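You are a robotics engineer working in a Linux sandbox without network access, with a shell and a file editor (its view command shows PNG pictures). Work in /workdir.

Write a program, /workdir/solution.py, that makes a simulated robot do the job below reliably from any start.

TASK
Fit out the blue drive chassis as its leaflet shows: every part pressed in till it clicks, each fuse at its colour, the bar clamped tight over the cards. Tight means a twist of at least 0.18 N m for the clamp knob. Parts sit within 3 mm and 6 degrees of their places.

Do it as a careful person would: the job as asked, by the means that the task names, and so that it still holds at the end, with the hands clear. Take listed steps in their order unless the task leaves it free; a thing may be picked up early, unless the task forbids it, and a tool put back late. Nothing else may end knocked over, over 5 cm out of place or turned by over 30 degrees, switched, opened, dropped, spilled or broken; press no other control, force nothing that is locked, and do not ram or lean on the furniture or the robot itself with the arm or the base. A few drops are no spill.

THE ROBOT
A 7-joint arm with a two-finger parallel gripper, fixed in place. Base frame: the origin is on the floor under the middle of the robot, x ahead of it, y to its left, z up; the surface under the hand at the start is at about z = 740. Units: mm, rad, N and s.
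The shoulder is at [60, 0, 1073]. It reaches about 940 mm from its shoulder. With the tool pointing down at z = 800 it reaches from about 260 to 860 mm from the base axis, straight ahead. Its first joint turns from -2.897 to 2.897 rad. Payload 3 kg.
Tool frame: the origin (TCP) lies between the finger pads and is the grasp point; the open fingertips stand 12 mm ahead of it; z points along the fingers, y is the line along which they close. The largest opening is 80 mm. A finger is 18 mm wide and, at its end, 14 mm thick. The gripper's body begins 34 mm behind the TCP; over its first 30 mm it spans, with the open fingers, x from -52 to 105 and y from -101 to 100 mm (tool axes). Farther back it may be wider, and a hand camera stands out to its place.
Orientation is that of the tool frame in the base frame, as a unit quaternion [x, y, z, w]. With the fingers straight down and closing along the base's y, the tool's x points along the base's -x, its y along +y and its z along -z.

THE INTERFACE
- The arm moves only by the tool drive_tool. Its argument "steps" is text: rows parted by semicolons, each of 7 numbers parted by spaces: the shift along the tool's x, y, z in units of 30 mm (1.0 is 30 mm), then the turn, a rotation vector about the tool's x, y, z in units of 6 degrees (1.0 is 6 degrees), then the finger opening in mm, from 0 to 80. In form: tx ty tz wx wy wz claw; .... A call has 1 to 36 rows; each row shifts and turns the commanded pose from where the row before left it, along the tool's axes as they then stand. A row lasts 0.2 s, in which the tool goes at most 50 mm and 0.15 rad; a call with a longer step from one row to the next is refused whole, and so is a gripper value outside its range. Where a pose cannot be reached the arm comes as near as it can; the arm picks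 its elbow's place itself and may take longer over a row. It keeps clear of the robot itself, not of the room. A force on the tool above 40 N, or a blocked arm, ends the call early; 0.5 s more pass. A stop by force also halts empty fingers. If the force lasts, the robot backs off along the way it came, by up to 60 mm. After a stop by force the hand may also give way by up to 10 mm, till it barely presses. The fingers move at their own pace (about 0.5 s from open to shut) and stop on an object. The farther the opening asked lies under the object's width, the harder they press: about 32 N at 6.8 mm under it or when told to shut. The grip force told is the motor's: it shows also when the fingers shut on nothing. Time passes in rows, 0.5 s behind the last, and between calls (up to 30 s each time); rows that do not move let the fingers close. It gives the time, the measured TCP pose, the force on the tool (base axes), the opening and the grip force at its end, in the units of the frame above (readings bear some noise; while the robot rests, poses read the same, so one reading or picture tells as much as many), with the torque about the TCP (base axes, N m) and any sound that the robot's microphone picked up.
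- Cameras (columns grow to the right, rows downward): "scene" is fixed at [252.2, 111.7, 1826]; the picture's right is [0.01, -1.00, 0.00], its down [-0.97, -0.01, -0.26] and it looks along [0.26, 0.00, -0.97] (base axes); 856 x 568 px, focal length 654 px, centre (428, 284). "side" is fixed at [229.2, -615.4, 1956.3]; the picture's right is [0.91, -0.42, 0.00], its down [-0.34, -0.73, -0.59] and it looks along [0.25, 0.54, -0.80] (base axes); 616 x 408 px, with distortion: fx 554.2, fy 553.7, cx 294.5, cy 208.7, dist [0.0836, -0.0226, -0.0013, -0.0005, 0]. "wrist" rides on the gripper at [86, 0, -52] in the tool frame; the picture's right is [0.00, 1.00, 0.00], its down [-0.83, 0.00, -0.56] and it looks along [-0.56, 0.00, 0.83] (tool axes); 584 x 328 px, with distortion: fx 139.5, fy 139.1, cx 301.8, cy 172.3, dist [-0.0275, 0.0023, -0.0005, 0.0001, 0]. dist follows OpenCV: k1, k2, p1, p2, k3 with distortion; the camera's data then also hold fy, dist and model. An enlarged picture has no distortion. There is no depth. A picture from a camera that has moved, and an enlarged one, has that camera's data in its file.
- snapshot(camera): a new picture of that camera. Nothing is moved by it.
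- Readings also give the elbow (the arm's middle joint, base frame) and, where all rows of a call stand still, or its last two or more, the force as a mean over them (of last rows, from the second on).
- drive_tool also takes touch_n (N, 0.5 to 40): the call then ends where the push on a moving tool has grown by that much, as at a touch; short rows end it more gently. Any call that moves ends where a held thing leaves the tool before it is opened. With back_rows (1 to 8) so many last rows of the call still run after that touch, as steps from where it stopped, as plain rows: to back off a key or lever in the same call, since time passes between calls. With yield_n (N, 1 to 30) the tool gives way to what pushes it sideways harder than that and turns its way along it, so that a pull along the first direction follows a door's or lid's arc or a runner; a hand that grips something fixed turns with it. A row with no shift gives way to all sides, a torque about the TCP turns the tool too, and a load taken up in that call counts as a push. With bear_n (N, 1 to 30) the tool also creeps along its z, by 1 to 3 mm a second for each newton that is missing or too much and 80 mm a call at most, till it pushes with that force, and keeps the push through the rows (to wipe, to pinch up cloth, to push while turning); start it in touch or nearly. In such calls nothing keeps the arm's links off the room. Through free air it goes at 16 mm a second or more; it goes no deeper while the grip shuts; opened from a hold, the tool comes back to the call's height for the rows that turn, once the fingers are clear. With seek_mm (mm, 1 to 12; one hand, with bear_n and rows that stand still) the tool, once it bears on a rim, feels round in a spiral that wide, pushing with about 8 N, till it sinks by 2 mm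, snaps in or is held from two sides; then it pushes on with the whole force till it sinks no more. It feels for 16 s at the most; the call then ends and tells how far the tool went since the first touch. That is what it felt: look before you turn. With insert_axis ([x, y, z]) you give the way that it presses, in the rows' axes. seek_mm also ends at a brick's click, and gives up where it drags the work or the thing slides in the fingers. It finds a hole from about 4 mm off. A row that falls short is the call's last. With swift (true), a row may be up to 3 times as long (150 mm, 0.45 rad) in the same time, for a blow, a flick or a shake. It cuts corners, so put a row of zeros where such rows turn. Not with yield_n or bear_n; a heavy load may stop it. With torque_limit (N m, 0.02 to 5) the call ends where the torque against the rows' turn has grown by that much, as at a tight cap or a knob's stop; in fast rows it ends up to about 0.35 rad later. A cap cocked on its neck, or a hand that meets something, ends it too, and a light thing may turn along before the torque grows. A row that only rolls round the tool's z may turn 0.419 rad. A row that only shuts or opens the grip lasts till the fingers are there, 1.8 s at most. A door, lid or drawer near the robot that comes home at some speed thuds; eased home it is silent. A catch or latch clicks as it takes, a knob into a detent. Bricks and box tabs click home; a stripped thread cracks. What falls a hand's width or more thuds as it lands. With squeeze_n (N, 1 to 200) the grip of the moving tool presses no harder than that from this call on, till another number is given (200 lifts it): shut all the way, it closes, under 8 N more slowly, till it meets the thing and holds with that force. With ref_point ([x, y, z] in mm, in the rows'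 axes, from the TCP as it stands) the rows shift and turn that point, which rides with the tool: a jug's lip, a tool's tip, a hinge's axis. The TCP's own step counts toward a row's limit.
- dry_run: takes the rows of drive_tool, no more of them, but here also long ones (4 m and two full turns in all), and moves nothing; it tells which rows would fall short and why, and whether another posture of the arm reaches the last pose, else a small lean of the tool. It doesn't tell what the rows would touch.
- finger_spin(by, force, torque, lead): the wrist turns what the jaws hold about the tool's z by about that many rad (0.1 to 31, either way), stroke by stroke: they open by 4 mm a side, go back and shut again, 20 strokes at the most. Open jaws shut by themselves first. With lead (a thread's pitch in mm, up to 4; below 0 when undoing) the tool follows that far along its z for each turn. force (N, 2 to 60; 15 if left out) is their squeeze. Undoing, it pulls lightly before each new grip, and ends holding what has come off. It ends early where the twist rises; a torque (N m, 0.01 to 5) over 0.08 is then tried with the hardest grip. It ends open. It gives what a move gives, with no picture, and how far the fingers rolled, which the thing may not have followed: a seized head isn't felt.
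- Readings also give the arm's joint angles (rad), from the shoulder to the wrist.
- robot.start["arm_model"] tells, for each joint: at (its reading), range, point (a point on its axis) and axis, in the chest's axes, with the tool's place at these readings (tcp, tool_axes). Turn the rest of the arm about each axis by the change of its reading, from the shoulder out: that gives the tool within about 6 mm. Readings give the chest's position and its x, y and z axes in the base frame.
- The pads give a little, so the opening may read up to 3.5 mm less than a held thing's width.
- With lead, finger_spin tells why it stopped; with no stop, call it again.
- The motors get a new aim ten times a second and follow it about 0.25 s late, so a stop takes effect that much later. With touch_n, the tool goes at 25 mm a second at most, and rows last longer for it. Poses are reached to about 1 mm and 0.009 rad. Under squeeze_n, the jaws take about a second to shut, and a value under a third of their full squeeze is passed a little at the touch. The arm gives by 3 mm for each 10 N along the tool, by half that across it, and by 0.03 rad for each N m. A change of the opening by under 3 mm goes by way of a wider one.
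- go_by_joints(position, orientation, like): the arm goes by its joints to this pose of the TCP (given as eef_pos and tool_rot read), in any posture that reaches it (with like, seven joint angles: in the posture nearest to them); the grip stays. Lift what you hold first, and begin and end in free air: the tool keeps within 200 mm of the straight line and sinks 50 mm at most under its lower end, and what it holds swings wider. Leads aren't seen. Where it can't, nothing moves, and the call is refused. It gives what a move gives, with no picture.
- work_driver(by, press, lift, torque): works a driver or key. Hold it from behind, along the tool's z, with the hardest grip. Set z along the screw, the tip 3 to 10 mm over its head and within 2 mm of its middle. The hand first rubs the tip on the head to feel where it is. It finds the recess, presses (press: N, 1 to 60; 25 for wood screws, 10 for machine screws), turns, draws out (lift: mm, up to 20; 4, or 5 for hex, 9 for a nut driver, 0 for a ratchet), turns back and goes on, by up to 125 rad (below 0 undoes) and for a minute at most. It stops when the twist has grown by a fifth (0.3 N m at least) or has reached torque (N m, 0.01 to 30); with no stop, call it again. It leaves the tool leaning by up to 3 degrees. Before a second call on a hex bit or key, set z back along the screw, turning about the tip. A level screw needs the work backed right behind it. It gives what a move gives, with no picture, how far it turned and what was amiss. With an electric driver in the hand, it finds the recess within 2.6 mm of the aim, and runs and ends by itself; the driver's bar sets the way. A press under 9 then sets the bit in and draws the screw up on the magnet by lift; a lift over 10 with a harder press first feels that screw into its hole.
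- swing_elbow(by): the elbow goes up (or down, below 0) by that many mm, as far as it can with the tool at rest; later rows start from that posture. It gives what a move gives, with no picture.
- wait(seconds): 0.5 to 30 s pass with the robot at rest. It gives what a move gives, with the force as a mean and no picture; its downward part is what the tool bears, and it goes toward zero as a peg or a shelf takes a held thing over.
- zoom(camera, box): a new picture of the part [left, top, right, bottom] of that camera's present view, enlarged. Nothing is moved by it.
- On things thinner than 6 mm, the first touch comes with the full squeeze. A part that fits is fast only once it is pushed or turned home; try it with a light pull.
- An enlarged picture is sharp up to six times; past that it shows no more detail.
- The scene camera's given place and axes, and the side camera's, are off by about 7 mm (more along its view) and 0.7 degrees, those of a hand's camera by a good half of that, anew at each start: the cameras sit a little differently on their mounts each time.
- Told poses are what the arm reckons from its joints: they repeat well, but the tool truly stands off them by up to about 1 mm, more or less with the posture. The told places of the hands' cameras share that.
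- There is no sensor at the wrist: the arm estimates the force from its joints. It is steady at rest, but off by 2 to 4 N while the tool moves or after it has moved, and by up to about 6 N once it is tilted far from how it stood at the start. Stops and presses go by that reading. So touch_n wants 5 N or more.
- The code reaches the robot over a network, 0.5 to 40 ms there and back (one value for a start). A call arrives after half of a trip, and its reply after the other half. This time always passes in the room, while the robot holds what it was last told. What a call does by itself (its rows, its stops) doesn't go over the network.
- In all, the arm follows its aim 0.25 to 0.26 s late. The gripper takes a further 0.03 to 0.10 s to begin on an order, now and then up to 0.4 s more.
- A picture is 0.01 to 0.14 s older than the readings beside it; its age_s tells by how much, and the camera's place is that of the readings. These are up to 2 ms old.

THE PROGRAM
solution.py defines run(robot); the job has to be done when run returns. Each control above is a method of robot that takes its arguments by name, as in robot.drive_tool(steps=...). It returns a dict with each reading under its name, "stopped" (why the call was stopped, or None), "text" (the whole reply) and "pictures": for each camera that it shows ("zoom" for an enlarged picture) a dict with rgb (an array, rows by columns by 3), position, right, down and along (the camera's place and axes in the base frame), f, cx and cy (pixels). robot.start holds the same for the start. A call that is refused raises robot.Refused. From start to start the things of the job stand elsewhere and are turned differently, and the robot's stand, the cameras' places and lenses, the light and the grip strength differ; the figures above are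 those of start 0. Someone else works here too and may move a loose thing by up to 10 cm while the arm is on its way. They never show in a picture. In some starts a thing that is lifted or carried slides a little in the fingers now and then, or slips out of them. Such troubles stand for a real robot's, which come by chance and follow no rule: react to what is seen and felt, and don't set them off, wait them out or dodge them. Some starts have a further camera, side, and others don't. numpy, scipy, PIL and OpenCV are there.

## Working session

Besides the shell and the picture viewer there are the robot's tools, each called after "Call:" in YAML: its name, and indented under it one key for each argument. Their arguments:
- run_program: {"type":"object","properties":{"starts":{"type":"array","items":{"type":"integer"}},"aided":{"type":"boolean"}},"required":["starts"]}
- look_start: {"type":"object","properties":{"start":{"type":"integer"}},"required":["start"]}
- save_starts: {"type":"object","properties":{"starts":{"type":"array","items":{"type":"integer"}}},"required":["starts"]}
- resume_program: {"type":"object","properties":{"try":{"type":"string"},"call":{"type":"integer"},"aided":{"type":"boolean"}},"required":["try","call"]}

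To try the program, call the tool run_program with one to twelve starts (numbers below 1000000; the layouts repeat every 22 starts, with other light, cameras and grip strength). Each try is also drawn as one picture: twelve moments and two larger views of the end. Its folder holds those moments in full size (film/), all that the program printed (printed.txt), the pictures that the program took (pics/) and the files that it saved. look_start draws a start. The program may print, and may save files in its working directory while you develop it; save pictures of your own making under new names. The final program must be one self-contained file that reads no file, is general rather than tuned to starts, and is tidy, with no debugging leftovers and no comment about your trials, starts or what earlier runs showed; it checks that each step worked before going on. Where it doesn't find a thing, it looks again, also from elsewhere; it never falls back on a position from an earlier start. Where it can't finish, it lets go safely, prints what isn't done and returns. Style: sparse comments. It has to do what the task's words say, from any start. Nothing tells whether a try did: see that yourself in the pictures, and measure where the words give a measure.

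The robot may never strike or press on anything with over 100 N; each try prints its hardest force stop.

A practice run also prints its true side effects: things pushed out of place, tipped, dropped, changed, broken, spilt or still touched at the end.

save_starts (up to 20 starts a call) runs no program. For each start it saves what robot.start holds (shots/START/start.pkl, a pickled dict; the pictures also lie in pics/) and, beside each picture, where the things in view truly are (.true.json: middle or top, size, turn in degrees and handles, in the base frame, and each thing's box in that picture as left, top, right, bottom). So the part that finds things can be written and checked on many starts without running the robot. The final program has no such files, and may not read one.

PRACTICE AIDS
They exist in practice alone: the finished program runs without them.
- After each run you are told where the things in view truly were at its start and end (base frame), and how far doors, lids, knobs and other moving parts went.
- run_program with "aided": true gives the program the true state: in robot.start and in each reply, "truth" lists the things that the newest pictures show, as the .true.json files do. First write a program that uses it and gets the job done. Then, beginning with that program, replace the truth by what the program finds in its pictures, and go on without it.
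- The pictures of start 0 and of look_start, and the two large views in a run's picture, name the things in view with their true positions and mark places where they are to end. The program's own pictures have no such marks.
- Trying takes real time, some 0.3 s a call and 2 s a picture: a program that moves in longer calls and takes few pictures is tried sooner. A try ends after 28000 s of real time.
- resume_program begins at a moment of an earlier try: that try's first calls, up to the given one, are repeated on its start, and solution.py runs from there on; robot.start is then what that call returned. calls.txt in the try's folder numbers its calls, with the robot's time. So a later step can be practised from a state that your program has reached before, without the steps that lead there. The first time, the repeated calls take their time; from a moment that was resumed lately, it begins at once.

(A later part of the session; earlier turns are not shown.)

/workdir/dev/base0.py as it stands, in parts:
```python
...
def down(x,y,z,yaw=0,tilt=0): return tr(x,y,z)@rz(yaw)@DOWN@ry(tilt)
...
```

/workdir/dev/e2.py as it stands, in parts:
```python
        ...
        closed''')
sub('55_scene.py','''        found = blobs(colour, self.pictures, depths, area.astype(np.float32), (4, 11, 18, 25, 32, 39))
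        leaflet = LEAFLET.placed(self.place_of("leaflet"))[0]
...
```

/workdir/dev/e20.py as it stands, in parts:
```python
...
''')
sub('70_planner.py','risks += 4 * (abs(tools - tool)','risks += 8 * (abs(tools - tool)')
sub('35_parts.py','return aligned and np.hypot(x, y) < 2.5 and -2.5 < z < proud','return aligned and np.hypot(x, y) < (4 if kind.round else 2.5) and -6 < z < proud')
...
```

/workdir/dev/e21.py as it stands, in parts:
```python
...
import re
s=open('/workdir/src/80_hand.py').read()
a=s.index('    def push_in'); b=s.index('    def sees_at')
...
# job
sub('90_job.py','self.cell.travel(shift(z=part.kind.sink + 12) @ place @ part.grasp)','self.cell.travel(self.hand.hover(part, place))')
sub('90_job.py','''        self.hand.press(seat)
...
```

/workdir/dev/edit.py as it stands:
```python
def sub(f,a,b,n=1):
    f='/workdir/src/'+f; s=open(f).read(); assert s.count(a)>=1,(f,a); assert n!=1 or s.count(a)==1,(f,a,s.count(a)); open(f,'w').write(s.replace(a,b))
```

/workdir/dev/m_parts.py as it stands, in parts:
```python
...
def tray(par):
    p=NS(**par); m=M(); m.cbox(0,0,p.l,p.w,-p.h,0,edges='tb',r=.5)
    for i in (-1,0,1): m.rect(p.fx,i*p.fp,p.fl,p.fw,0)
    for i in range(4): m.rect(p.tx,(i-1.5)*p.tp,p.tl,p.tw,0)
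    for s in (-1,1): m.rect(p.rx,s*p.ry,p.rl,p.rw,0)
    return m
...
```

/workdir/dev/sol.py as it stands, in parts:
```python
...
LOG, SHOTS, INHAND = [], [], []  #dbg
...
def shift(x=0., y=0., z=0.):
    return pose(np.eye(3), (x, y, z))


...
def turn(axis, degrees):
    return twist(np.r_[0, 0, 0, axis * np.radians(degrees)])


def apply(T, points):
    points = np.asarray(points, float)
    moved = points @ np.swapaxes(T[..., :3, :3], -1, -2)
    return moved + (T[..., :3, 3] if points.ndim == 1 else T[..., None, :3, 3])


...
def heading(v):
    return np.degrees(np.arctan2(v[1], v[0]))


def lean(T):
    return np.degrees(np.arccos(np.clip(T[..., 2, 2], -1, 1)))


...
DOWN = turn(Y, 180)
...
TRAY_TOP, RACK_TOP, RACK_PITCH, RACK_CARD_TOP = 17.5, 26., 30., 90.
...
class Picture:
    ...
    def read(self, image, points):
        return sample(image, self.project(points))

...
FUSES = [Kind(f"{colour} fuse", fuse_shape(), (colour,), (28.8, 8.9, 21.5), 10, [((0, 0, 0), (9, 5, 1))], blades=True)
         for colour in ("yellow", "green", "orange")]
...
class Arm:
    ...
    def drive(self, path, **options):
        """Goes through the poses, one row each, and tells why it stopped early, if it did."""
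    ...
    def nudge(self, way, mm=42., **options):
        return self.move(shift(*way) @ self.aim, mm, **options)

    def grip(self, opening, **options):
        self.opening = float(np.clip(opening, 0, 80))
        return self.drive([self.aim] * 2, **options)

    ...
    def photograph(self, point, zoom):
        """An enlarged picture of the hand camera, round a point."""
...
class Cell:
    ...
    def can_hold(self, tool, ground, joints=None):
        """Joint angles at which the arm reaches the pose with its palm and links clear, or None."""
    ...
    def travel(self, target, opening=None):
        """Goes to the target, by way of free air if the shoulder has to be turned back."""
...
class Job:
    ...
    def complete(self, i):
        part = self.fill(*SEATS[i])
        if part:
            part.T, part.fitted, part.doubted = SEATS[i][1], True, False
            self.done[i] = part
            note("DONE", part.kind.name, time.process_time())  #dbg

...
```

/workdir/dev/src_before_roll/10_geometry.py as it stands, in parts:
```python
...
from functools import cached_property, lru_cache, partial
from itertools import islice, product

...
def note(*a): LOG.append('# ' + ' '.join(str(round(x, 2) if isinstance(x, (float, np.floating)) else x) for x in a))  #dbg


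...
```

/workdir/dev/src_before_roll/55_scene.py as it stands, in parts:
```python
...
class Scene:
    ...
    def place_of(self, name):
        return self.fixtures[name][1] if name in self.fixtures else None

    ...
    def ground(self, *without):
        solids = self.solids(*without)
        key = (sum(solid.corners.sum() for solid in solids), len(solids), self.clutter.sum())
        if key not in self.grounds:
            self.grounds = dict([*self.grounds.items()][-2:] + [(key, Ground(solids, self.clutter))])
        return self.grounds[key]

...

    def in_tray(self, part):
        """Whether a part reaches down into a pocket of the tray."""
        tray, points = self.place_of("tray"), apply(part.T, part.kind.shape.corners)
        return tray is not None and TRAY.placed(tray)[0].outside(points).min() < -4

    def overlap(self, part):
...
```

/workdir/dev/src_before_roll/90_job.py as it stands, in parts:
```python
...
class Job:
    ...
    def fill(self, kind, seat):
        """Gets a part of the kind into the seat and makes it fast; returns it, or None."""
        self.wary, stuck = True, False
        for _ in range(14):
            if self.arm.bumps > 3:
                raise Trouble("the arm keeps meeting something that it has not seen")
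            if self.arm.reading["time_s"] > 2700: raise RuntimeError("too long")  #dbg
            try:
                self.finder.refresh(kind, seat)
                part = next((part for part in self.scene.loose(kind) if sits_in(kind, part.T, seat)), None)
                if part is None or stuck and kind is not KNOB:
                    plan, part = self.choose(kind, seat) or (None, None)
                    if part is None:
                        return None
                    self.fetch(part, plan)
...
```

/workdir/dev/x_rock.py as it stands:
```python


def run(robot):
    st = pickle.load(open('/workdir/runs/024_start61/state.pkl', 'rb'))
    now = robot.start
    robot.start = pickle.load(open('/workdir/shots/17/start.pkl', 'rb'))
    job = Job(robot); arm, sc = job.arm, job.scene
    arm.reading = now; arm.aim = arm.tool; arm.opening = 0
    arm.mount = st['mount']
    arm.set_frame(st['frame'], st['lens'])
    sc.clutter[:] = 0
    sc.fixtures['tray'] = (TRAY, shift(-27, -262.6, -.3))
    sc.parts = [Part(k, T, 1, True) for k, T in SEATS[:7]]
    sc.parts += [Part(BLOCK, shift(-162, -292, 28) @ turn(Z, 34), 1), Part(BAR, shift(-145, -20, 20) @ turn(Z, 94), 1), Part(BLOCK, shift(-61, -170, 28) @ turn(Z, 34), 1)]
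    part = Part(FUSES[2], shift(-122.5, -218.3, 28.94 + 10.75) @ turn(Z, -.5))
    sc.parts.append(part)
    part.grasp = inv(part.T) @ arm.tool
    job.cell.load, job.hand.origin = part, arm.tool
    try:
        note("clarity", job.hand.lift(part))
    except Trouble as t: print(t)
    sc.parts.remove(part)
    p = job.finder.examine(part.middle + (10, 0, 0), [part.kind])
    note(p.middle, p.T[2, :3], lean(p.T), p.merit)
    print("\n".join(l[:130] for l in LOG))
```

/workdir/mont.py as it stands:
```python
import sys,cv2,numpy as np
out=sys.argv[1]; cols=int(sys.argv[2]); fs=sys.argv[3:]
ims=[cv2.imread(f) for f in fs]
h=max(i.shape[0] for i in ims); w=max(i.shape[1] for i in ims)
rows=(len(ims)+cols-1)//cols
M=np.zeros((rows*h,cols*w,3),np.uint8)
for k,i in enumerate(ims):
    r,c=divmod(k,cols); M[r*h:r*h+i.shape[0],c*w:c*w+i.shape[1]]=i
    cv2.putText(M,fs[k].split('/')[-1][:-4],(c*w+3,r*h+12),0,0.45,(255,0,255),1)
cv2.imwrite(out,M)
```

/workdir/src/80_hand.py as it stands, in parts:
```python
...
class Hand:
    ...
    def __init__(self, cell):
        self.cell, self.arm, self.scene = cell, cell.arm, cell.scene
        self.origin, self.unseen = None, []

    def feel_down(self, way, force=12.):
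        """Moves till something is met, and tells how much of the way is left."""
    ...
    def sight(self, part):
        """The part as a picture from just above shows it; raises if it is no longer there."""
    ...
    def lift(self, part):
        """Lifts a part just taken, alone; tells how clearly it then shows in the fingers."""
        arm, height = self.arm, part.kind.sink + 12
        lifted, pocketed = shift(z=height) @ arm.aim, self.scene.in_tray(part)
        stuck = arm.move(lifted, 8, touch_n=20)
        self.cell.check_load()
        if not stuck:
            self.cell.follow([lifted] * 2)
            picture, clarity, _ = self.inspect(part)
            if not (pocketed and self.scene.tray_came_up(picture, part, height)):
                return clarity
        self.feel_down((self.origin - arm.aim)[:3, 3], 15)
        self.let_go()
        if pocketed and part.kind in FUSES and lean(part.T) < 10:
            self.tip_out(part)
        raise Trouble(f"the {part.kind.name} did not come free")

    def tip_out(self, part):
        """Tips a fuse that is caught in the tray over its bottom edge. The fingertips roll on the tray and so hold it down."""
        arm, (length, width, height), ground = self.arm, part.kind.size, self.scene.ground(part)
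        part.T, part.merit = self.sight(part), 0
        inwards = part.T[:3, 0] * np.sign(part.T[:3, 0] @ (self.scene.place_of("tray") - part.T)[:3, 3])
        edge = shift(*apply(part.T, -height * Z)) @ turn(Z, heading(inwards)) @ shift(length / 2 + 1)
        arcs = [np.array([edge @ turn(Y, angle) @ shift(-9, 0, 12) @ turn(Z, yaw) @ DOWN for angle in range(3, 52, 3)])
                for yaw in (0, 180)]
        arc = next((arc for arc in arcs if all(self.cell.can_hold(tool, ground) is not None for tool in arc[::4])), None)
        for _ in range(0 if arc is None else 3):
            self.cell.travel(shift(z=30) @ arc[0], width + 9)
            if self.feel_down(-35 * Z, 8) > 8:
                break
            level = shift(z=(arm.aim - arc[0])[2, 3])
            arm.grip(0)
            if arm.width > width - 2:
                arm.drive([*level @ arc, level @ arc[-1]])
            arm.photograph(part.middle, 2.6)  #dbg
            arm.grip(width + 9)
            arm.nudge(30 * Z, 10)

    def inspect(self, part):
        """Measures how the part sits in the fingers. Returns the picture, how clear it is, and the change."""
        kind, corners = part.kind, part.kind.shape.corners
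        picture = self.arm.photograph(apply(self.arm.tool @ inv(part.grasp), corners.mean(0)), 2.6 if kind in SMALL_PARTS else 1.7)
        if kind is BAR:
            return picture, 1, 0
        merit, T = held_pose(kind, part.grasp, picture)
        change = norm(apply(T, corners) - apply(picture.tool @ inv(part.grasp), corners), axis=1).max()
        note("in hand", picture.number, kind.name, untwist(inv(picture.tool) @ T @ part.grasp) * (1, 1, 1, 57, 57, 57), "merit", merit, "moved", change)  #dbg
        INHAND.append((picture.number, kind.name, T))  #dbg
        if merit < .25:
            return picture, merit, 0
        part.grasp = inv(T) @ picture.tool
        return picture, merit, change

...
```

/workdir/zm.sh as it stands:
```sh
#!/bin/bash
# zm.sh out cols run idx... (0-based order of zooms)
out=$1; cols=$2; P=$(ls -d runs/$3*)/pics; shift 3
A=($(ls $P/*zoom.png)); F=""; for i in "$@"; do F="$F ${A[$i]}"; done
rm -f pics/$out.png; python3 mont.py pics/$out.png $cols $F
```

View /workdir/pics/a.png

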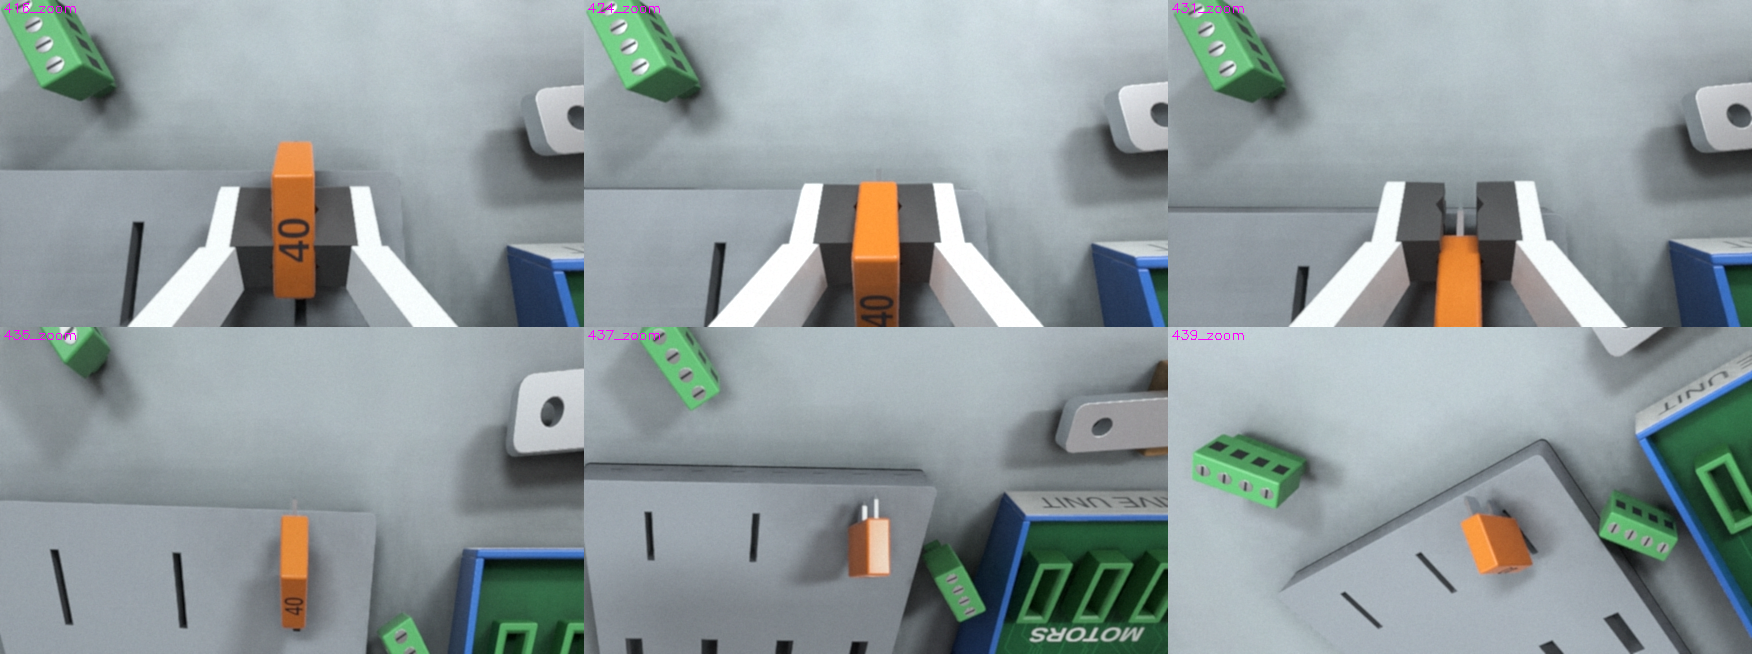

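```bash
cd /workdir && python3 - <<'E'
import sys; sys.path.insert(0,'dev')
from edit import sub
p='src/80_hand.py'
s=open(p).read()
a=s.index('    def tip_out(self, part):'); b=s.index('    def inspect(self, part):')
s=s[:a]+'''    def tip_out(self, part):
        """Tips a fuse that is caught in the tray onto its end. The fingertips roll on the tray and so hold it down."""
        arm, (length, width, height), ground = self.arm, part.kind.size, self.scene.ground(part)
        T, part.merit = self.sight(part), 0
        if T[:2, 0] @ (self.scene.place_of("tray") - T)[:2, 3] < 0:
            T = T @ turn(Z, 180)
        edge = shift(*apply(T, (length / 2, 0, -height))[:2], TRAY_TOP) @ turn(Z, heading(T[:3, 1]) - 90)
        arcs = [np.array([edge @ turn(Y, angle) @ shift(-8, 0, 12) @ turn(Z, yaw) @ DOWN for angle in range(3, 52, 3)])
                for yaw in (0, 180)]
        arc = next((arc for arc in arcs if all(self.cell.can_hold(tool, ground) is not None for tool in arc[::4])), None)
        for _ in range(0 if arc is None else 2):
            self.cell.travel(shift(z=30) @ arc[0], width + 9)
            if self.feel_down(-35 * Z, 8) > 8:
                break
            level = shift(z=(arm.tool - arc[0])[2, 3] - 1)
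            arm.grip(0)
            if arm.width > width - 2:
                arm.drive([*level @ arc, level @ arc[-1]])
                part.T = edge @ turn(Y, 90) @ shift(-length / 2, 0, height)
            arm.photograph(part.middle, 2.6)  #dbg
            arm.grip(width + 9)
            arm.nudge(30 * Z, 10)

'''+s[b:]
open(p,'w').write(s)
sub('80_hand.py','self.origin, self.unseen = None, []','self.origin, self.unseen, self.caught = None, [], []')
sub('80_hand.py','self.scene.in_tray(part)\n','self.scene.in_tray(part, 1)\n')
sub('80_hand.py','''        if pocketed and part.kind in FUSES and lean(part.T) < 10:
''','''        self.caught.append(part.kind)
        if pocketed and part.kind in FUSES and abs(part.T[2, 1]) < .17:
''')
sub('55_scene.py','''    def in_tray(self, part):
        """Whether a part reaches down into a pocket of the tray."""''','''    def in_tray(self, part, depth):
        """Whether a part reaches down so far into the tray."""''')
sub('55_scene.py','.min() < -4\n','.min() < -depth\n')
sub('70_planner.py','self.scene.in_tray(part)','self.scene.in_tray(part, 4)')
sub('90_job.py','''            if self.arm.reading["time_s"] > 2700''','''            if self.hand.caught.count(kind) > 4:
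                break
            if self.arm.reading["time_s"] > 2700''')
E
grep -n "in_tray" src/*; python3 dev/lg.py 024_start61 700 830 a | cut -c1-190 | head -120
```

```text
src/55_scene.py:55:    def in_tray(self, part, depth):
src/70_planner.py:218:        if part.kind in FUSES and self.scene.in_tray(part, 4) and norm(levelling) > .17:
src/80_hand.py:67:        lifted, pocketed = shift(z=height) @ arm.aim, self.scene.in_tray(part, 1)
700.8 [-55.8 31.2 48.3] tilt [1.2 -1.2] yaw -0.3 err [1. -0.4 -0.6] F [-0.4, 1.5, -0.2] Tz -0.1 w 30.0 0.1
702.1 [-56.3 31.2 70.7] tilt [1.2 -1.2] yaw -0.3 err [0.4 0.1 -0.7] F [0.1, 1.6, -0.2] Tz -0.2 w 30.0 0.1
# DONE relay 129.55
704.1 [38.1 -13.3 212.6] tilt [0.4 -0.0] yaw -0.0 err [0.6 -0.4 -0.1] F [-0.7, 1.7, 0.3] Tz -0.3 w 80.0 0.0
705.9 [-76.9 -75.5 175.7] tilt [0. 0.2] yaw -0.0 err [0.2 -0.5 -0.6] F [-0.5, 1.8, 0.2] Tz -0.1 w 80.0 0.0
708.0 [-43.7 51.1 176.3] tilt [0.1 0.4] yaw -29.8 err [0.0 -0.2 -0.0] F [-0.6, 0.5, 0.2] Tz -0.2 w 80.0 0.0
# examine [-56.5 -12. 36.] [('orange fuse', -0.16, 0.39)] [133, 134, 135]
# plan relay [139.69 -304.21 14.04] cost 35.24 home False tilt 14.86 opening 39.8 [0. 2.31 -19.83]
717.8 [133.5 -302.5 57.2] tilt [-3.1 -14.4] yaw 167.1 err [0.5 0.1 -1.6] F [-0.3, 0.8, 0.0] Tz -0.1 w 40.2 0.0
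718.8 [133.6 -302.5 57.5] tilt [-3.1 -14.4] yaw 167.1 err [0.4 0.1 -0.8] F [1.0, 1.3, 0.4] Tz -0.3 w 40.2 0.1 out of reach, approached as far as the arm can: row 1
# sight 136 relay [0.96 -0.04 -0.55 -0.01 -0.01 -0.12] 140 0.89
719.6 [133.4 -301.4 44.7] tilt [-3.1 -14.4] yaw 167.1 err [0.7 0.2 -0.1] F [0.3, 1.7, 0.8] Tz -0.1 w 40.2 0.1
721.3 [133.4 -301. 14.7] tilt [-3.1 -14.4] yaw 167.1 err [0.7 0.6 -1.6] F [0.4, 1.3, -0.1] Tz -0.1 w 40.2 0.0
722.4 [133.4 -301.1 15.1] tilt [-3.1 -14.4] yaw 167.1 err [0.7 0.5 -1.2] F [0.4, 1.1, 0.9] Tz -0.1 w 27.7 38.1
723.7 [132.9 -301.3 36.6] tilt [-3.1 -14.4] yaw 167.1 err [0.1 0.3 -1.2] F [-0.7, 1.8, 0.5] Tz -0.3 w 27.7 38.3
724.6 [133.1 -301.4 36.9] tilt [-3.1 -14.4] yaw 167.1 err [0.3 0.2 -0.9] F [-0.4, 1.9, -0.2] Tz -0.3 w 27.7 37.7
# in hand 137 relay [0.09 0.02 0.59 -0.1 1.95 0.01] merit 0.86 moved 1.26
# deliver 32.01 False [-228.74 -193.5 13.9] 90.0 12.92
732.7 [-159.5 -226.1 56.7] tilt [4.7 -11.6] yaw -77.2 err [0.0 -0.6 -0.2] F [-1.0, 1.9, -0.4] Tz -0.2 w 27.7 37.8
736.0 [-245.8 -203.8 36.9] tilt [6.5 -10.8] yaw -150.0 err [-0.2 -0.5 -0.1] F [-0.1, 0.6, -0.8] Tz -0.2 w 27.7 37.8
737.3 [-245.9 -203.9 36.8] tilt [6.5 -10.8] yaw -149.8 err [-0.2 -0.4 -0.1] F [-0.2, 1.2, -0.1] Tz -0.2 w 27.7 37.6 out of reach, approached as far as the arm can: row 1
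# in hand 138 relay [0.18 -0.01 -0.06 -0.09 -0.15 0.02] merit 0.87 moved 0.24
738.1 [-245.5 -203.5 26.9] tilt [6.5 -10.8] yaw -149.8 err [0.1 -0.0 -0.0] F [-0.6, 1.5, -0.6] Tz -0.2 w 27.7 37.9
738.8 [-245.6 -203.6 26.9] tilt [7.0 -11.2] yaw -149.8 err [0.1 -0.2 -0.0] F [-0.2, 1.2, 0.1] Tz -0.1 w 27.7 38.2
739.9 [-245.7 -203.5 15.0] tilt [6.9 -11.1] yaw -149.8 err [-0.0 -0.1 0.3] F [-0.2, 1.1, 2.6] Tz -0.1 w 27.7 38.0
741.0 [-245.5 -203.4 14.3] tilt [6.8 -11.3] yaw -149.8 err [0.1 -0.0 -0.3] F [-0.2, 1.6, 0.7] Tz -0.2 w 39.4 0.0
742.7 [-245.9 -203. 49.5] tilt [6.9 -11.1] yaw -149.8 err [-0.2 0.4 -0.0] F [-0.5, 1.1, -0.9] Tz -0.3 w 39.4 0.0
745.7 [-233.6 -288.5 190.2] tilt [0.2 0.3] yaw -89.9 err [0.2 -1.4 0.0] F [-0.7, 1.5, -0.8] Tz -0.2 w 79.6 0.1
746.5 [-233.6 -288.4 190.1] tilt [0.2 0.1] yaw -89.9 err [0.1 -0.8 -0.0] F [-0.5, 1.2, -1.1] Tz -0.2 w 79.6 0.1 out of reach, approached as far as the arm can: row 1
748.2 [-240.9 -162.5 153.7] tilt [0.2 0.1] yaw -89.9 err [-0.0 0.3 -0.1] F [-0.7, 1.7, 0.4] Tz -0.1 w 79.6 0.0
750.8 [-289.5 -244.6 154.0] tilt [0.2 0.0] yaw -29.8 err [-0.0 -0.2 0.1] F [0.6, 1.4, 0.0] Tz -0.2 w 79.6 0.3
751.6 [-289.5 -244.6 153.9] tilt [0.2 0.0] yaw -30.0 err [-0.0 -0.1 0.0] F [0.8, 1.5, -0.2] Tz -0.2 w 79.6 0.1 out of reach, approached as far as the arm can: row 1
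# confirm relay [-240.05 -200.17 13.5] 0.74
# found relay [-240.11 -199. 13.53] up [-0.01 1. -0.01] yaw 120.12 merit 0.74
754.6 [24.9 -55.2 212.6] tilt [0.2 0.0] yaw -29.8 err [-0.4 1.0 -0.0] F [-0.7, 2.3, 0.4] Tz -0.2 w 79.6 0.1
756.4 [-45.3 51.8 176.7] tilt [0.2 0.0] yaw -29.8 err [-1.5 0.4 0.3] F [0.4, 1.1, 0.9] Tz -0.2 w 79.6 0.1
758.4 [-77.3 -74.8 176.0] tilt [0.4 0.1] yaw 0.1 err [-0.1 0.1 -0.3] F [-1.5, 2.1, -0.4] Tz 0.0 w 79.6 0.0
# examine [-56.5 -12. 36.] [('orange fuse', 0.15, 0.03)] [142, 144, 143]
# plan relay [-240.11 -199. 13.53] cost 16.9 home False tilt 45.63 opening 39.8 [0. 2.83 -1.69]
764.4 [-230.2 -193.1 59.5] tilt [-23.2 39.3] yaw 30.5 err [0.2 -0.0 -0.2] F [-0.5, 2.7, -0.7] Tz -0.0 w 39.4 0.1
# sight 145 relay [-0.58 -0. 0.61 -0.03 0.05 0.29] 112 0.94
765.1 [-229.8 -193.0 45.7] tilt [-23.1 39.4] yaw 30.4 err [-0.2 0.2 -0.0] F [0.5, 2.0, 1.1] Tz -0.0 w 39.4 0.0
766.7 [-229.7 -193.7 31.1] tilt [-22.7 38.6] yaw 30.6 err [-0.2 -0.2 14.9] F [-1.8, 1.0, 2.3] Tz 0.0 w 39.4 0.0 stopped in row 5: the force on the tool changed by as much as was asked; the c
767.8 [-229.5 -193.7 29.4] tilt [-22.5 38.0] yaw 30.9 err [-0.0 -0.2 13.2] F [-1.6, 1.0, 6.0] Tz -0.0 w 39.4 0.1 stopped in row 3: the force on the tool changed by as much as was asked; the 
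768.7 [-229.6 -193.4 29.7] tilt [-22.4 38.4] yaw 30.7 err [-0.0 -0.0 0.3] F [-2.5, 1.1, 6.8] Tz 0.0 w 39.4 0.1
770.2 [-229.6 -193.1 68.2] tilt [-23.0 39.1] yaw 30.5 err [0.0 0.0 -0.8] F [0.0, 2.4, -1.5] Tz -0.1 w 39.4 0.1
# TROUBLE the fingers did not get hold of the relay
772.5 [-157.5 -156.9 189.4] tilt [0.2 0.3] yaw 30.0 err [-0.2 -0.6 -0.8] F [-1.1, 2.4, -0.7] Tz -0.1 w 79.6 0.1
774.3 [-226.8 -264.2 152.9] tilt [0.2 -0.0] yaw 30.1 err [-0.3 -0.2 -0.9] F [0.3, 1.6, -0.4] Tz -0.1 w 79.6 0.0
776.3 [-261.0 -138. 154.4] tilt [0. 0.2] yaw 0.2 err [-0.2 -0.2 0.4] F [-1.0, 2.5, 0.0] Tz -0.2 w 79.6 0.0
# examine [-240.11 -199. 13.53] [('relay', 0.77, 0.17)] [146, 147, 148]
# found relay [-239.65 -199.09 13.53] up [0.01 -1. -0.01] yaw -59.68 merit 0.77
780.2 [36.5 -12.0 212.0] tilt [0. 0.2] yaw 0.2 err [-0.9 0.8 -0.6] F [0.2, 1.8, 0.4] Tz -0.0 w 79.6 0.1
782.2 [-78.4 49.7 176.6] tilt [0. 0.2] yaw 0.2 err [-1.2 0.5 0.2] F [0.1, 1.6, -0.4] Tz -0.2 w 79.6 0.0
784.2 [-42.9 -77.3 176.3] tilt [0.0 0.0] yaw 30.2 err [-0.0 -0.4 -0.0] F [-0.1, 1.7, 0.7] Tz -0.0 w 79.6 0.0
# examine [-56.5 -12. 36.] [('orange fuse', -0.09, 0.08)] [149, 151, 150]
# plan relay [-239.65 -199.09 13.53] cost 18.63 home False tilt 45.83 opening 39.8 [-0. -2.12 -16.54]
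789.5 [-242.2 -201.1 59.8] tilt [-23.4 39.4] yaw 30.3 err [0.5 -0.4 0.1] F [-0.2, 3.2, -0.1] Tz 0.1 w 39.4 0.1
# sight 152 relay [0.57 -0.03 0.36 0.06 0.18 0.16] 155 0.87
790.3 [-241.9 -200.9 45.0] tilt [-23.4 39.5] yaw 30.4 err [0.2 0.0 -0.6] F [-1.2, 2.3, -1.2] Tz 0.1 w 39.4 0.1
792.2 [-241.9 -201.3 26.3] tilt [-22.9 38.7] yaw 30.4 err [0.2 -0.1 10.6] F [-0.7, 2.3, 2.7] Tz -0.0 w 39.4 0.0 stopped in row 7: the force on the tool changed by as much as was asked; the c
793.2 [-241.8 -201.2 25.5] tilt [-22.7 38.5] yaw 30.5 err [0.3 -0.0 9.8] F [-1.9, 2.2, 2.7] Tz 0.0 w 39.4 0.0 stopped in row 3: the force on the tool changed by as much as was asked; the com
794.2 [-241.7 -201.0 25.4] tilt [-22.7 38.5] yaw 30.4 err [0.4 0.1 9.7] F [-2.4, 2.7, 6.6] Tz 0.0 w 39.4 0.0 stopped in row 2: the force on the tool changed by as much as was asked; the comm
795.1 [-241.7 -201.0 25.7] tilt [-22.8 38.8] yaw 30.4 err [0.4 0.0 0.3] F [-0.8, 3.0, 3.2] Tz 0.0 w 39.4 0.2
796.8 [-241.6 -200.7 65.1] tilt [-22.8 39.4] yaw 30.1 err [0.5 0.2 -0.3] F [-0.4, 2.0, -1.9] Tz -0.0 w 39.4 0.0
# TROUBLE the fingers did not get hold of the relay
799.2 [-156.5 -155.9 190.1] tilt [0.2 0.0] yaw 30.0 err [0.3 0.4 -0.2] F [-0.1, 1.0, -0.6] Tz -0.1 w 79.6 0.1
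801.0 [-225.5 -264.4 154.0] tilt [0.2 0.0] yaw 30.0 err [0.5 -0.3 0.1] F [-0.4, 2.5, 1.4] Tz -0.2 w 79.6 0.0
802.9 [-260.4 -138. 154.2] tilt [-0.1 0.0] yaw 0.1 err [-0.0 -0.1 0.3] F [-0.7, 1.1, -0.2] Tz -0.1 w 79.6 0.0
# examine [-239.65 -199.09 13.53] [('relay', 0.77, 0.19)] [153, 155, 154]
# found relay [-239.51 -198.95 13.16] up [0.01 -1. -0.01] yaw -59.67 merit 0.77
806.7 [36.5 -12.6 212.3] tilt [-0.1 0.0] yaw 0.1 err [-0.9 0.2 -0.3] F [0.0, 1.1, 0.1] Tz -0.1 w 79.6 0.1
808.5 [-77.6 49.0 176.2] tilt [-0.1 0.0] yaw 0.2 err [-0.4 -0.1 -0.1] F [-1.1, 1.7, -0.1] Tz -0.1 w 79.6 0.0
810.5 [-42.9 -77.0 175.8] tilt [-0.1 0.3] yaw 30.1 err [-0.0 -0.1 -0.5] F [0.2, 0.6, 0.3] Tz -0.1 w 79.6 0.1
# examine [-56.5 -12. 36.] [('orange fuse', -0.07, 0.06)] [156, 158, 157]
# plan relay [-239.51 -198.95 13.16] cost 18.49 home False tilt 50.44 opening 39.8 [-0. -13.2 -9.72]
815.7 [-236.4 -197.5 59.2] tilt [-25.7 43.3] yaw 30.4 err [0.2 -0.4 0.2] F [-0.1, 2.0, -1.4] Tz 0.0 w 39.4 0.1
# sight 159 relay [0.37 -0.06 0.05 -0.04 0.2 0.2] 112 0.93
816.4 [-236.1 -197.4 45.0] tilt [-25.6 43.3] yaw 30.3 err [0.3 -0.0 -0.0] F [0.5, 2.4, -0.2] Tz 0.0 w 39.4 0.0
817.8 [-236.6 -198.3 33.5] tilt [-25.5 43.0] yaw 30.4 err [-0.2 -0.8 7.1] F [0.1, 0.8, 1.6] Tz -0.1 w 39.4 0.1 stopped in row 4: the force on the tool changed by as much as was asked; the co
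818.9 [-236.5 -197.9 32.7] tilt [-25.4 42.6] yaw 30.3 err [-0.1 -0.4 6.3] F [-1.9, 1.6, 1.4] Tz 0.0 w 39.4 0.1 stopped in row 2: the force on the tool changed by as much as was asked; the co
819.9 [-236.5 -197.8 32.3] tilt [-25.0 42.4] yaw 30.6 err [-0.1 -0.3 5.9] F [-3.3, 1.7, 3.9] Tz 0.1 w 39.4 0.1 stopped in row 2: the force on the tool changed by as much as was asked; the co
820.9 [-236.4 -197.8 33.1] tilt [-25.4 43.0] yaw 30.5 err [-0. -0.3 0.8] F [-1.3, 1.0, 4.4] Tz -0.0 w 39.4 0.1
822.1 [-237.0 -197.4 60.4] tilt [-25.7 43.3] yaw 30.6 err [-0.5 -0.1 -0.6] F [-0.5, 1.7, -0.3] Tz -0.1 w 39.4 0.1
# TROUBLE the fingers did not get hold of the relay
824.5 [-156.7 -156.2 189.8] tilt [0.1 0.3] yaw 30.3 err [-0. -0. -0.1] F [-0.4, 2.3, -0.1] Tz -0.2 w 79.6 0.1
826.3 [-225.9 -263.8 153.5] tilt [0.2 -0.0] yaw 30.1 err [-0.0 0.0 0.0] F [-0.1, 1.5, 1.4] Tz -0.3 w 79.6 0.1
828.2 [-260.4 -137.6 153.3] tilt [0. -0.0] yaw 0.1 err [-0.2 0.1 -0.2] F [-0.4, 0.6, 0.7] Tz -0.2 w 79.6 0.0
# examine [-239.51 -198.95 13.16] [('relay', 0.76, 0.17)] [160, 162, 161]
# found relay [-239.62 -199.18 13.37] up [0.01 -1. -0.01] yaw -59.69 merit 0.76
```

```bash
cd /workdir && ./zm.sh a 3 024_start61 139 140 141 145 146 147 && ls runs/024_start61/film
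```

```text
00_0s.png
01_40s.png
02_95s.png
03_169s.png
04_241s.png
05_339s.png
06_468s.png
07_652s.png
08_852s.png
09_1060s.png
10_1239s.png
11_1387s.png
```

View /workdir/pics/a.png

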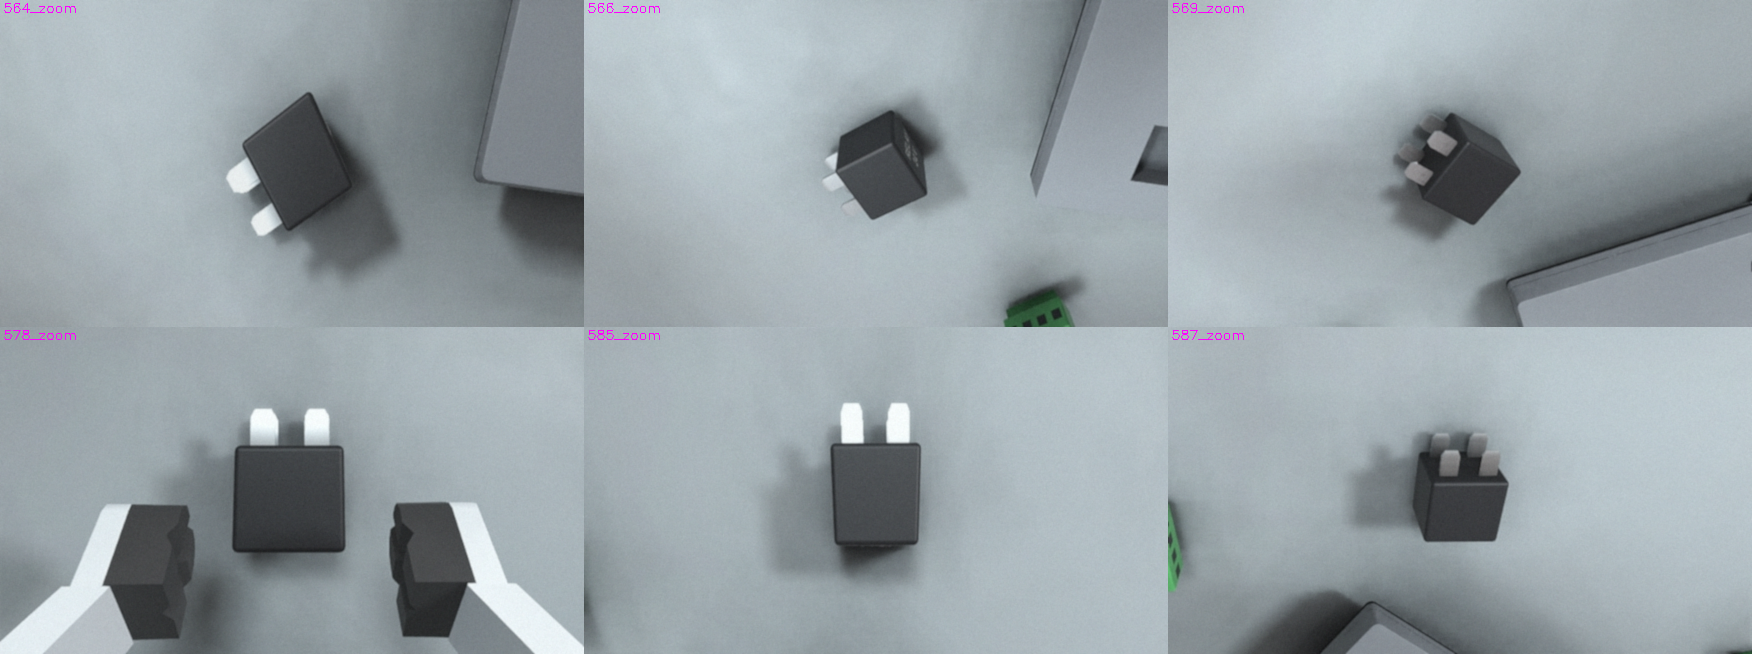

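View /workdir/runs/024_start61/film.png

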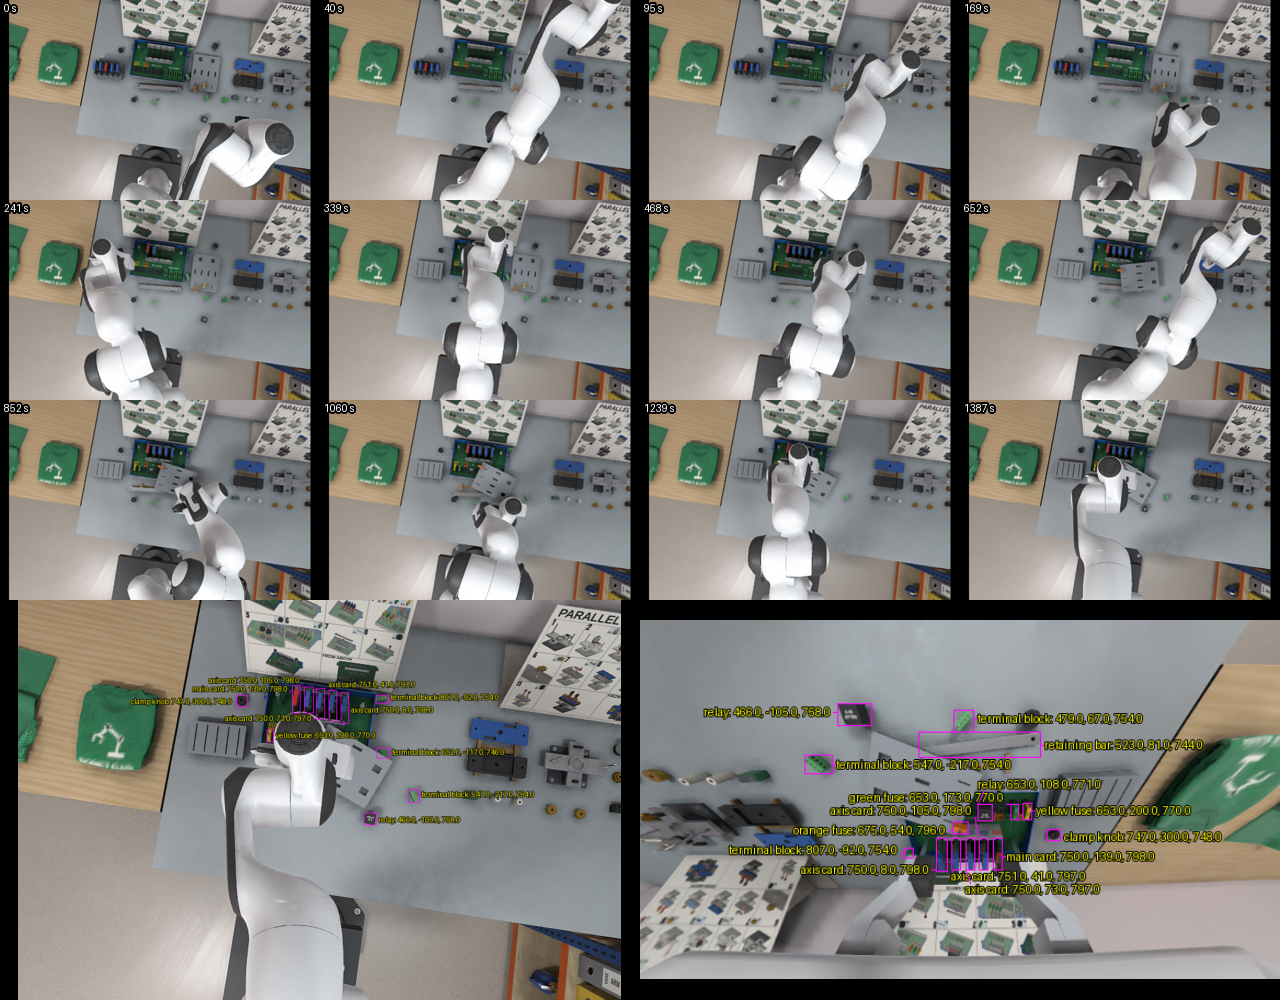

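```bash
cd /workdir && python3 - <<'E'
s=open('dev/x_rock.py').read()
a=s.index('    sc.parts.remove(part)')
s=s[:a]+'''    job.finder.missing = lambda kind: int(kind is part.kind) - sum(p.kind is kind for p in sc.parts) if kind is part.kind else 0
    job.complete(7)
    open("log.txt", "w").write("\\n".join(LOG))
    print("\\n".join(l[:150] for l in LOG if l.startswith("#")))
'''
open('dev/x_rock.py','w').write(s)
E
./build.sh dev dev/x_rock.py; grep -n "SEATS" src/35_parts.py
```

```text
2545 solution.py
102:SEATS = [(kind, shift(CAGE_X, y, 99)) for kind, y in zip([MAIN_CARD] + 4 * [AXIS_CARD], CARD_YS)]
103:SEATS += [(kind, shift(ROW_X, y, 45.4)) for kind, y in zip(FUSES, FUSE_YS)]
104:SEATS += [(RELAY, shift(ROW_X, y, 49)) for y in RELAY_YS] + [(BLOCK, shift(ROW_X, y, 42)) for y in BLOCK_YS]
105:SEATS += [(BAR, shift(CAGE_X, 0, 108.4) @ turn(Z, 90))] + [(KNOB, shift(CAGE_X, y, 125.3)) for y in POST_YS]
```

Call:
resume_program:
  try: "024_start61"
  call: 360

```text
start 61: the program ran to its end; ended at 614 s after 82 calls; force stops 0; side effects: none; picture: runs/031_start61/film.png
truly, at the start (base frame, mm): retaining bar middle [564.0, 55.0, 756.0], turned -86.0 degrees; main card middle [623.0, 345.0, 788.0], turned -88.0 degrees; axis card middle [620.0, 402.0, 788.0], turned -88.0 degrees; axis card middle [625.0, 282.0, 788.0], turned -88.0 degrees; axis card middle [622.0, 372.0, 788.0], turned -88.0 degrees; axis card middle [624.0, 312.0, 788.0], turned -88.0 degrees; yellow fuse middle [610.0, -190.0, 763.0], turned -90.0 degrees; green fuse middle [553.0, -317.0, 744.0], turned -155.0 degrees; orange fuse middle [586.0, -145.0, 764.0], turned 90.0 degrees; relay middle [426.0, -217.0, 758.0], turned -103.0 degrees; relay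 middle [843.0, -228.0, 754.0], turned -94.0 degrees; terminal block middle [648.0, -95.0, 754.0], turned -56.0 degrees; terminal block middle [807.0, -92.0, 754.0], turned -163.0 degrees; terminal block middle [547.0, -217.0, 754.0], turned 124.0 degrees; terminal block middle [479.0, 67.0, 754.0], turned -136.0 degrees; clamp knob middle [747.0, 300.0, 748.0], turned 79.0 degrees
truly, at the end (base frame, mm): retaining bar middle [564.0, 55.0, 756.0], turned -86.0 degrees; main card middle [750.0, 139.0, 798.0], turned -90.0 degrees; axis card middle [751.0, 41.0, 797.0], turned -90.0 degrees; axis card middle [750.0, 73.0, 797.0], turned -90.0 degrees; axis card middle [750.0, 8.0, 798.0], turned -90.0 degrees; axis card middle [750.0, 105.0, 798.0], turned -90.0 degrees; yellow fuse middle [653.0, 200.0, 770.0], turned 90.0 degrees; green fuse middle [653.0, 173.0, 770.0], turned 90.0 degrees; orange fuse middle [586.0, -140.0, 765.0], turned 88.0 degrees; relay middle [426.0, -217.0, 758.0], turned -103.0 degrees; relay middle [843.0, -228.0, 754.0], turned -94.0 degrees; terminal block middle [648.0, -95.0, 754.0], turned -56.0 degrees; terminal block middle [807.0, -92.0, 754.0], turned -163.0 degrees; terminal block middle [547.0, -217.0, 754.0], turned 124.0 degrees; terminal block middle [479.0, 67.0, 754.0], turned -136.0 degrees; clamp knob middle [747.0, 300.0, 748.0], turned 79.0 degrees
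 come free.
# in hand 0 orange fuse [ 0.01 -0.07 -0.06 -0.14 -0.85  0.  ] merit 0.75 moved 0.46
# tray 0.68 0.19
# sight 1 orange fuse [-0.24 -0.22 -0.01  0.19  0.22 -0.38] 83 0.94
# examine [-122.54 -217.98   29.59] [('orange fuse', np.float64(0.93), np.float64(0.38))] [2, 4, 3]
# found orange fuse [-122.83 -217.63   29.22] up [ 0. -0.  1.] yaw -0.24 merit 0.93
# plan orange fuse [-122.83 -217.63   29.22] cost 0.07 home True tilt 4.79 opening 20.9 [ 0.61  0.   -3.78]
# sight 5 orange fuse [-0.33  1.43 -0.03 -0.01 -0.16 -0.08] 77 0.94
# in hand 6 orange fuse [ 0.08 -0.19  0.19  0.04  0.32 -0.05] merit 0.66 moved 0.39
# tray 0.45 0.08
# sight 7 orange fuse [-0.35  1.57 -0.04 -0.06 -0.16  0.08] 79 0.9
# TROUBLE the orange fuse did not come free
# examine [-122.98 -216.44   29.29] [('orange fuse', np.float64(0.88), np.float64(0.33))] [8, 9, 10]
# found orange fuse [-122.59 -215.44   29.49] up [-0. -0.  1.] yaw 179.28 merit 0.88
# plan orange fuse [-122.59 -215.44   29.49] cost 0.07 home True tilt 5.04 opening 20.9 [ 0.61  0.   -3.78]
# sight 11 orange fuse [ 0.02  0.64  0.01 -0.08  0.17 -0.3 ] 83 0.97
# in hand 12 orange fuse [ 0.03  0.07 -0.   -0.05 -0.45  0.03] merit 0.74 moved 0.23
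# tray 0.61 0.16
# sight 13 orange fuse [ 0.69  0.05 -0.03 -0.1  -0.19 -0.37] 83 0.95
# TROUBLE the orange fuse did not come free
# examine [-123.02 -216.64   29.9 ] [('orange fuse', np.float64(0.93), np.float64(0.37))] [14, 16, 15]
# found orange fuse [-123.58 -216.19   29.49] up [ 0.01 -0.    1.  ] yaw -0.9 merit 0.93
# plan orange fuse [-123.58 -216.19   29.49] cost 1.5 home True tilt 0.58 opening 20.9 [-10.     0.    -9.75]
# sight 17 orange fuse [ 0.14 -0.22  0.03  0.27 -0.07 -0.25] 83 0.97
# in hand 18 orange fuse [-0.05  0.3  -0.4   0.05 -0.26 -0.1 ] merit 0.79 moved 0.62
# tray 0.57 0.2
# sight 19 orange fuse [-0.34 -0.13  0.01  0.43  0.1  -0.57] 83 0.92
# TROUBLE the orange fuse did not come free
# examine [-123.48 -215.98   30.64] [('orange fuse', np.float64(0.93), np.float64(0.38))] [20, 22, 21]
# found orange fuse [-123.23 -215.81   29.41] up [ 0.01 -0.    1.  ] yaw -1.16 merit 0.93
# plan orange fuse [-123.23 -215.81   29.41] cost 2.45 home True tilt 9.65 opening 20.9 [-0.06  0.    0.43]
# sight 23 orange fuse [ 0.54 -0.26  0.07  0.16 -0.05 -0.49] 83 0.91
# in hand 24 orange fuse [ 0.09  0.12 -0.14 -0.04 -0.01  0.02] merit 0.83 moved 0.22
# tray 0.61 0.2
# sight 25 orange fuse [-0.11  0.22  0.05  0.22  0.15  0.05] 83 0.91
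# TROUBLE the orange fuse did not come free
```

```bash
cd /workdir && grep -n "import" src/10_geometry.py && python3 - <<'E'
import sys; sys.path.insert(0,'dev')
from edit import sub
sub('80_hand.py','''        arcs = [np.array([edge @ turn(Y, angle) @ shift(-8, 0, 12) @ turn(Z, yaw) @ DOWN for angle in range(3, 52, 3)])
                for yaw in (0, 180)]
        arc = next((arc for arc in arcs if all(self.cell.can_hold(tool, ground) is not None for tool in arc[::4])), None)
        for _ in range(0 if arc is None else 2):
''','''        arcs = [[edge @ turn(Y, angle) @ shift(-8, 0, 12) @ turn(Z, yaw) @ DOWN for angle in range(3, 52, 3)] for yaw in (0, 180)]
        arc = max((list(takewhile(lambda tool: self.cell.can_hold(tool, ground) is not None, arc)) for arc in arcs), key=len)
        note("arc", len(arc))  #dbg
        for _ in range(2 if len(arc) > 8 else 0):
''')
sub('10_geometry.py','islice, product','islice, product, takewhile')
E
./build.sh dev dev/x_rock.py
```

```text
6:from contextlib import suppress
7:from dataclasses import dataclass
8:from functools import cached_property, lru_cache, partial
9:from itertools import islice, product
11:import cv2
12:import numpy as np
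13:from scipy import ndimage
14:from scipy.spatial.transform import Rotation
15:import pickle, time, traceback, resource  #dbg
2545 solution.py
```

Call:
resume_program:
  try: "024_start61"
  call: 360

```text
start 61: the program crashed; ended at 548 s after 24 calls; force stops 4, the hardest at 40 N; side effects: none; picture: runs/032_start61/film.png
truly, at the start (base frame, mm): retaining bar middle [564.0, 55.0, 756.0], turned -86.0 degrees; main card middle [623.0, 345.0, 788.0], turned -88.0 degrees; axis card middle [620.0, 402.0, 788.0], turned -88.0 degrees; axis card middle [625.0, 282.0, 788.0], turned -88.0 degrees; axis card middle [622.0, 372.0, 788.0], turned -88.0 degrees; axis card middle [624.0, 312.0, 788.0], turned -88.0 degrees; yellow fuse middle [610.0, -190.0, 763.0], turned -90.0 degrees; green fuse middle [553.0, -317.0, 744.0], turned -155.0 degrees; orange fuse middle [586.0, -145.0, 764.0], turned 90.0 degrees; relay middle [426.0, -217.0, 758.0], turned -103.0 degrees; relay middle [843.0, -228.0, 754.0], turned -94.0 degrees; terminal block middle [648.0, -95.0, 754.0], turned -56.0 degrees; terminal block middle [807.0, -92.0, 754.0], turned -163.0 degrees; terminal block middle [547.0, -217.0, 754.0], turned 124.0 degrees; terminal block middle [479.0, 67.0, 754.0], turned -136.0 degrees; clamp knob middle [747.0, 300.0, 748.0], turned 79.0 degrees
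truly, at the end (base frame, mm): retaining bar middle [564.0, 55.0, 756.0], turned -86.0 degrees; main card middle [750.0, 139.0, 798.0], turned -90.0 degrees; axis card middle [751.0, 41.0, 797.0], turned -90.0 degrees; axis card middle [750.0, 73.0, 797.0], turned -90.0 degrees; axis card middle [750.0, 8.0, 798.0], turned -90.0 degrees; axis card middle [750.0, 105.0, 798.0], turned -90.0 degrees; yellow fuse middle [653.0, 200.0, 770.0], turned 90.0 degrees; green fuse middle [653.0, 173.0, 770.0], turned 90.0 degrees; orange fuse middle [599.0, -143.0, 771.0], turned 89.0 degrees; relay middle [426.0, -217.0, 758.0], turned -103.0 degrees; relay middle [843.0, -228.0, 754.0], turned -94.0 degrees; terminal block middle [648.0, -95.0, 754.0], turned -56.0 degrees; terminal block middle [807.0, -92.0, 754.0], turned -163.0 degrees; terminal block middle [547.0, -217.0, 754.0], turned 124.0 degrees; terminal block middle [479.0, 67.0, 754.0], turned -136.0 degrees; clamp knob middle [747.0, 300.0, 748.0], turned 79.0 degrees
the orange fuse did not come free
Traceback (most recent call last):
  File "solution.py", line 2543, in run
    job.complete(7)
    ~~~~~~~~~~~~^^^
  File "solution.py", line 2475, in complete
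    part = self.fill(*SEATS[i])
  File "solution.py", line 2444, in fill
    raise Trouble("the arm keeps meeting something that it has not seen")
<run_path>.Trouble: the arm keeps meeting something that it has not seen
```

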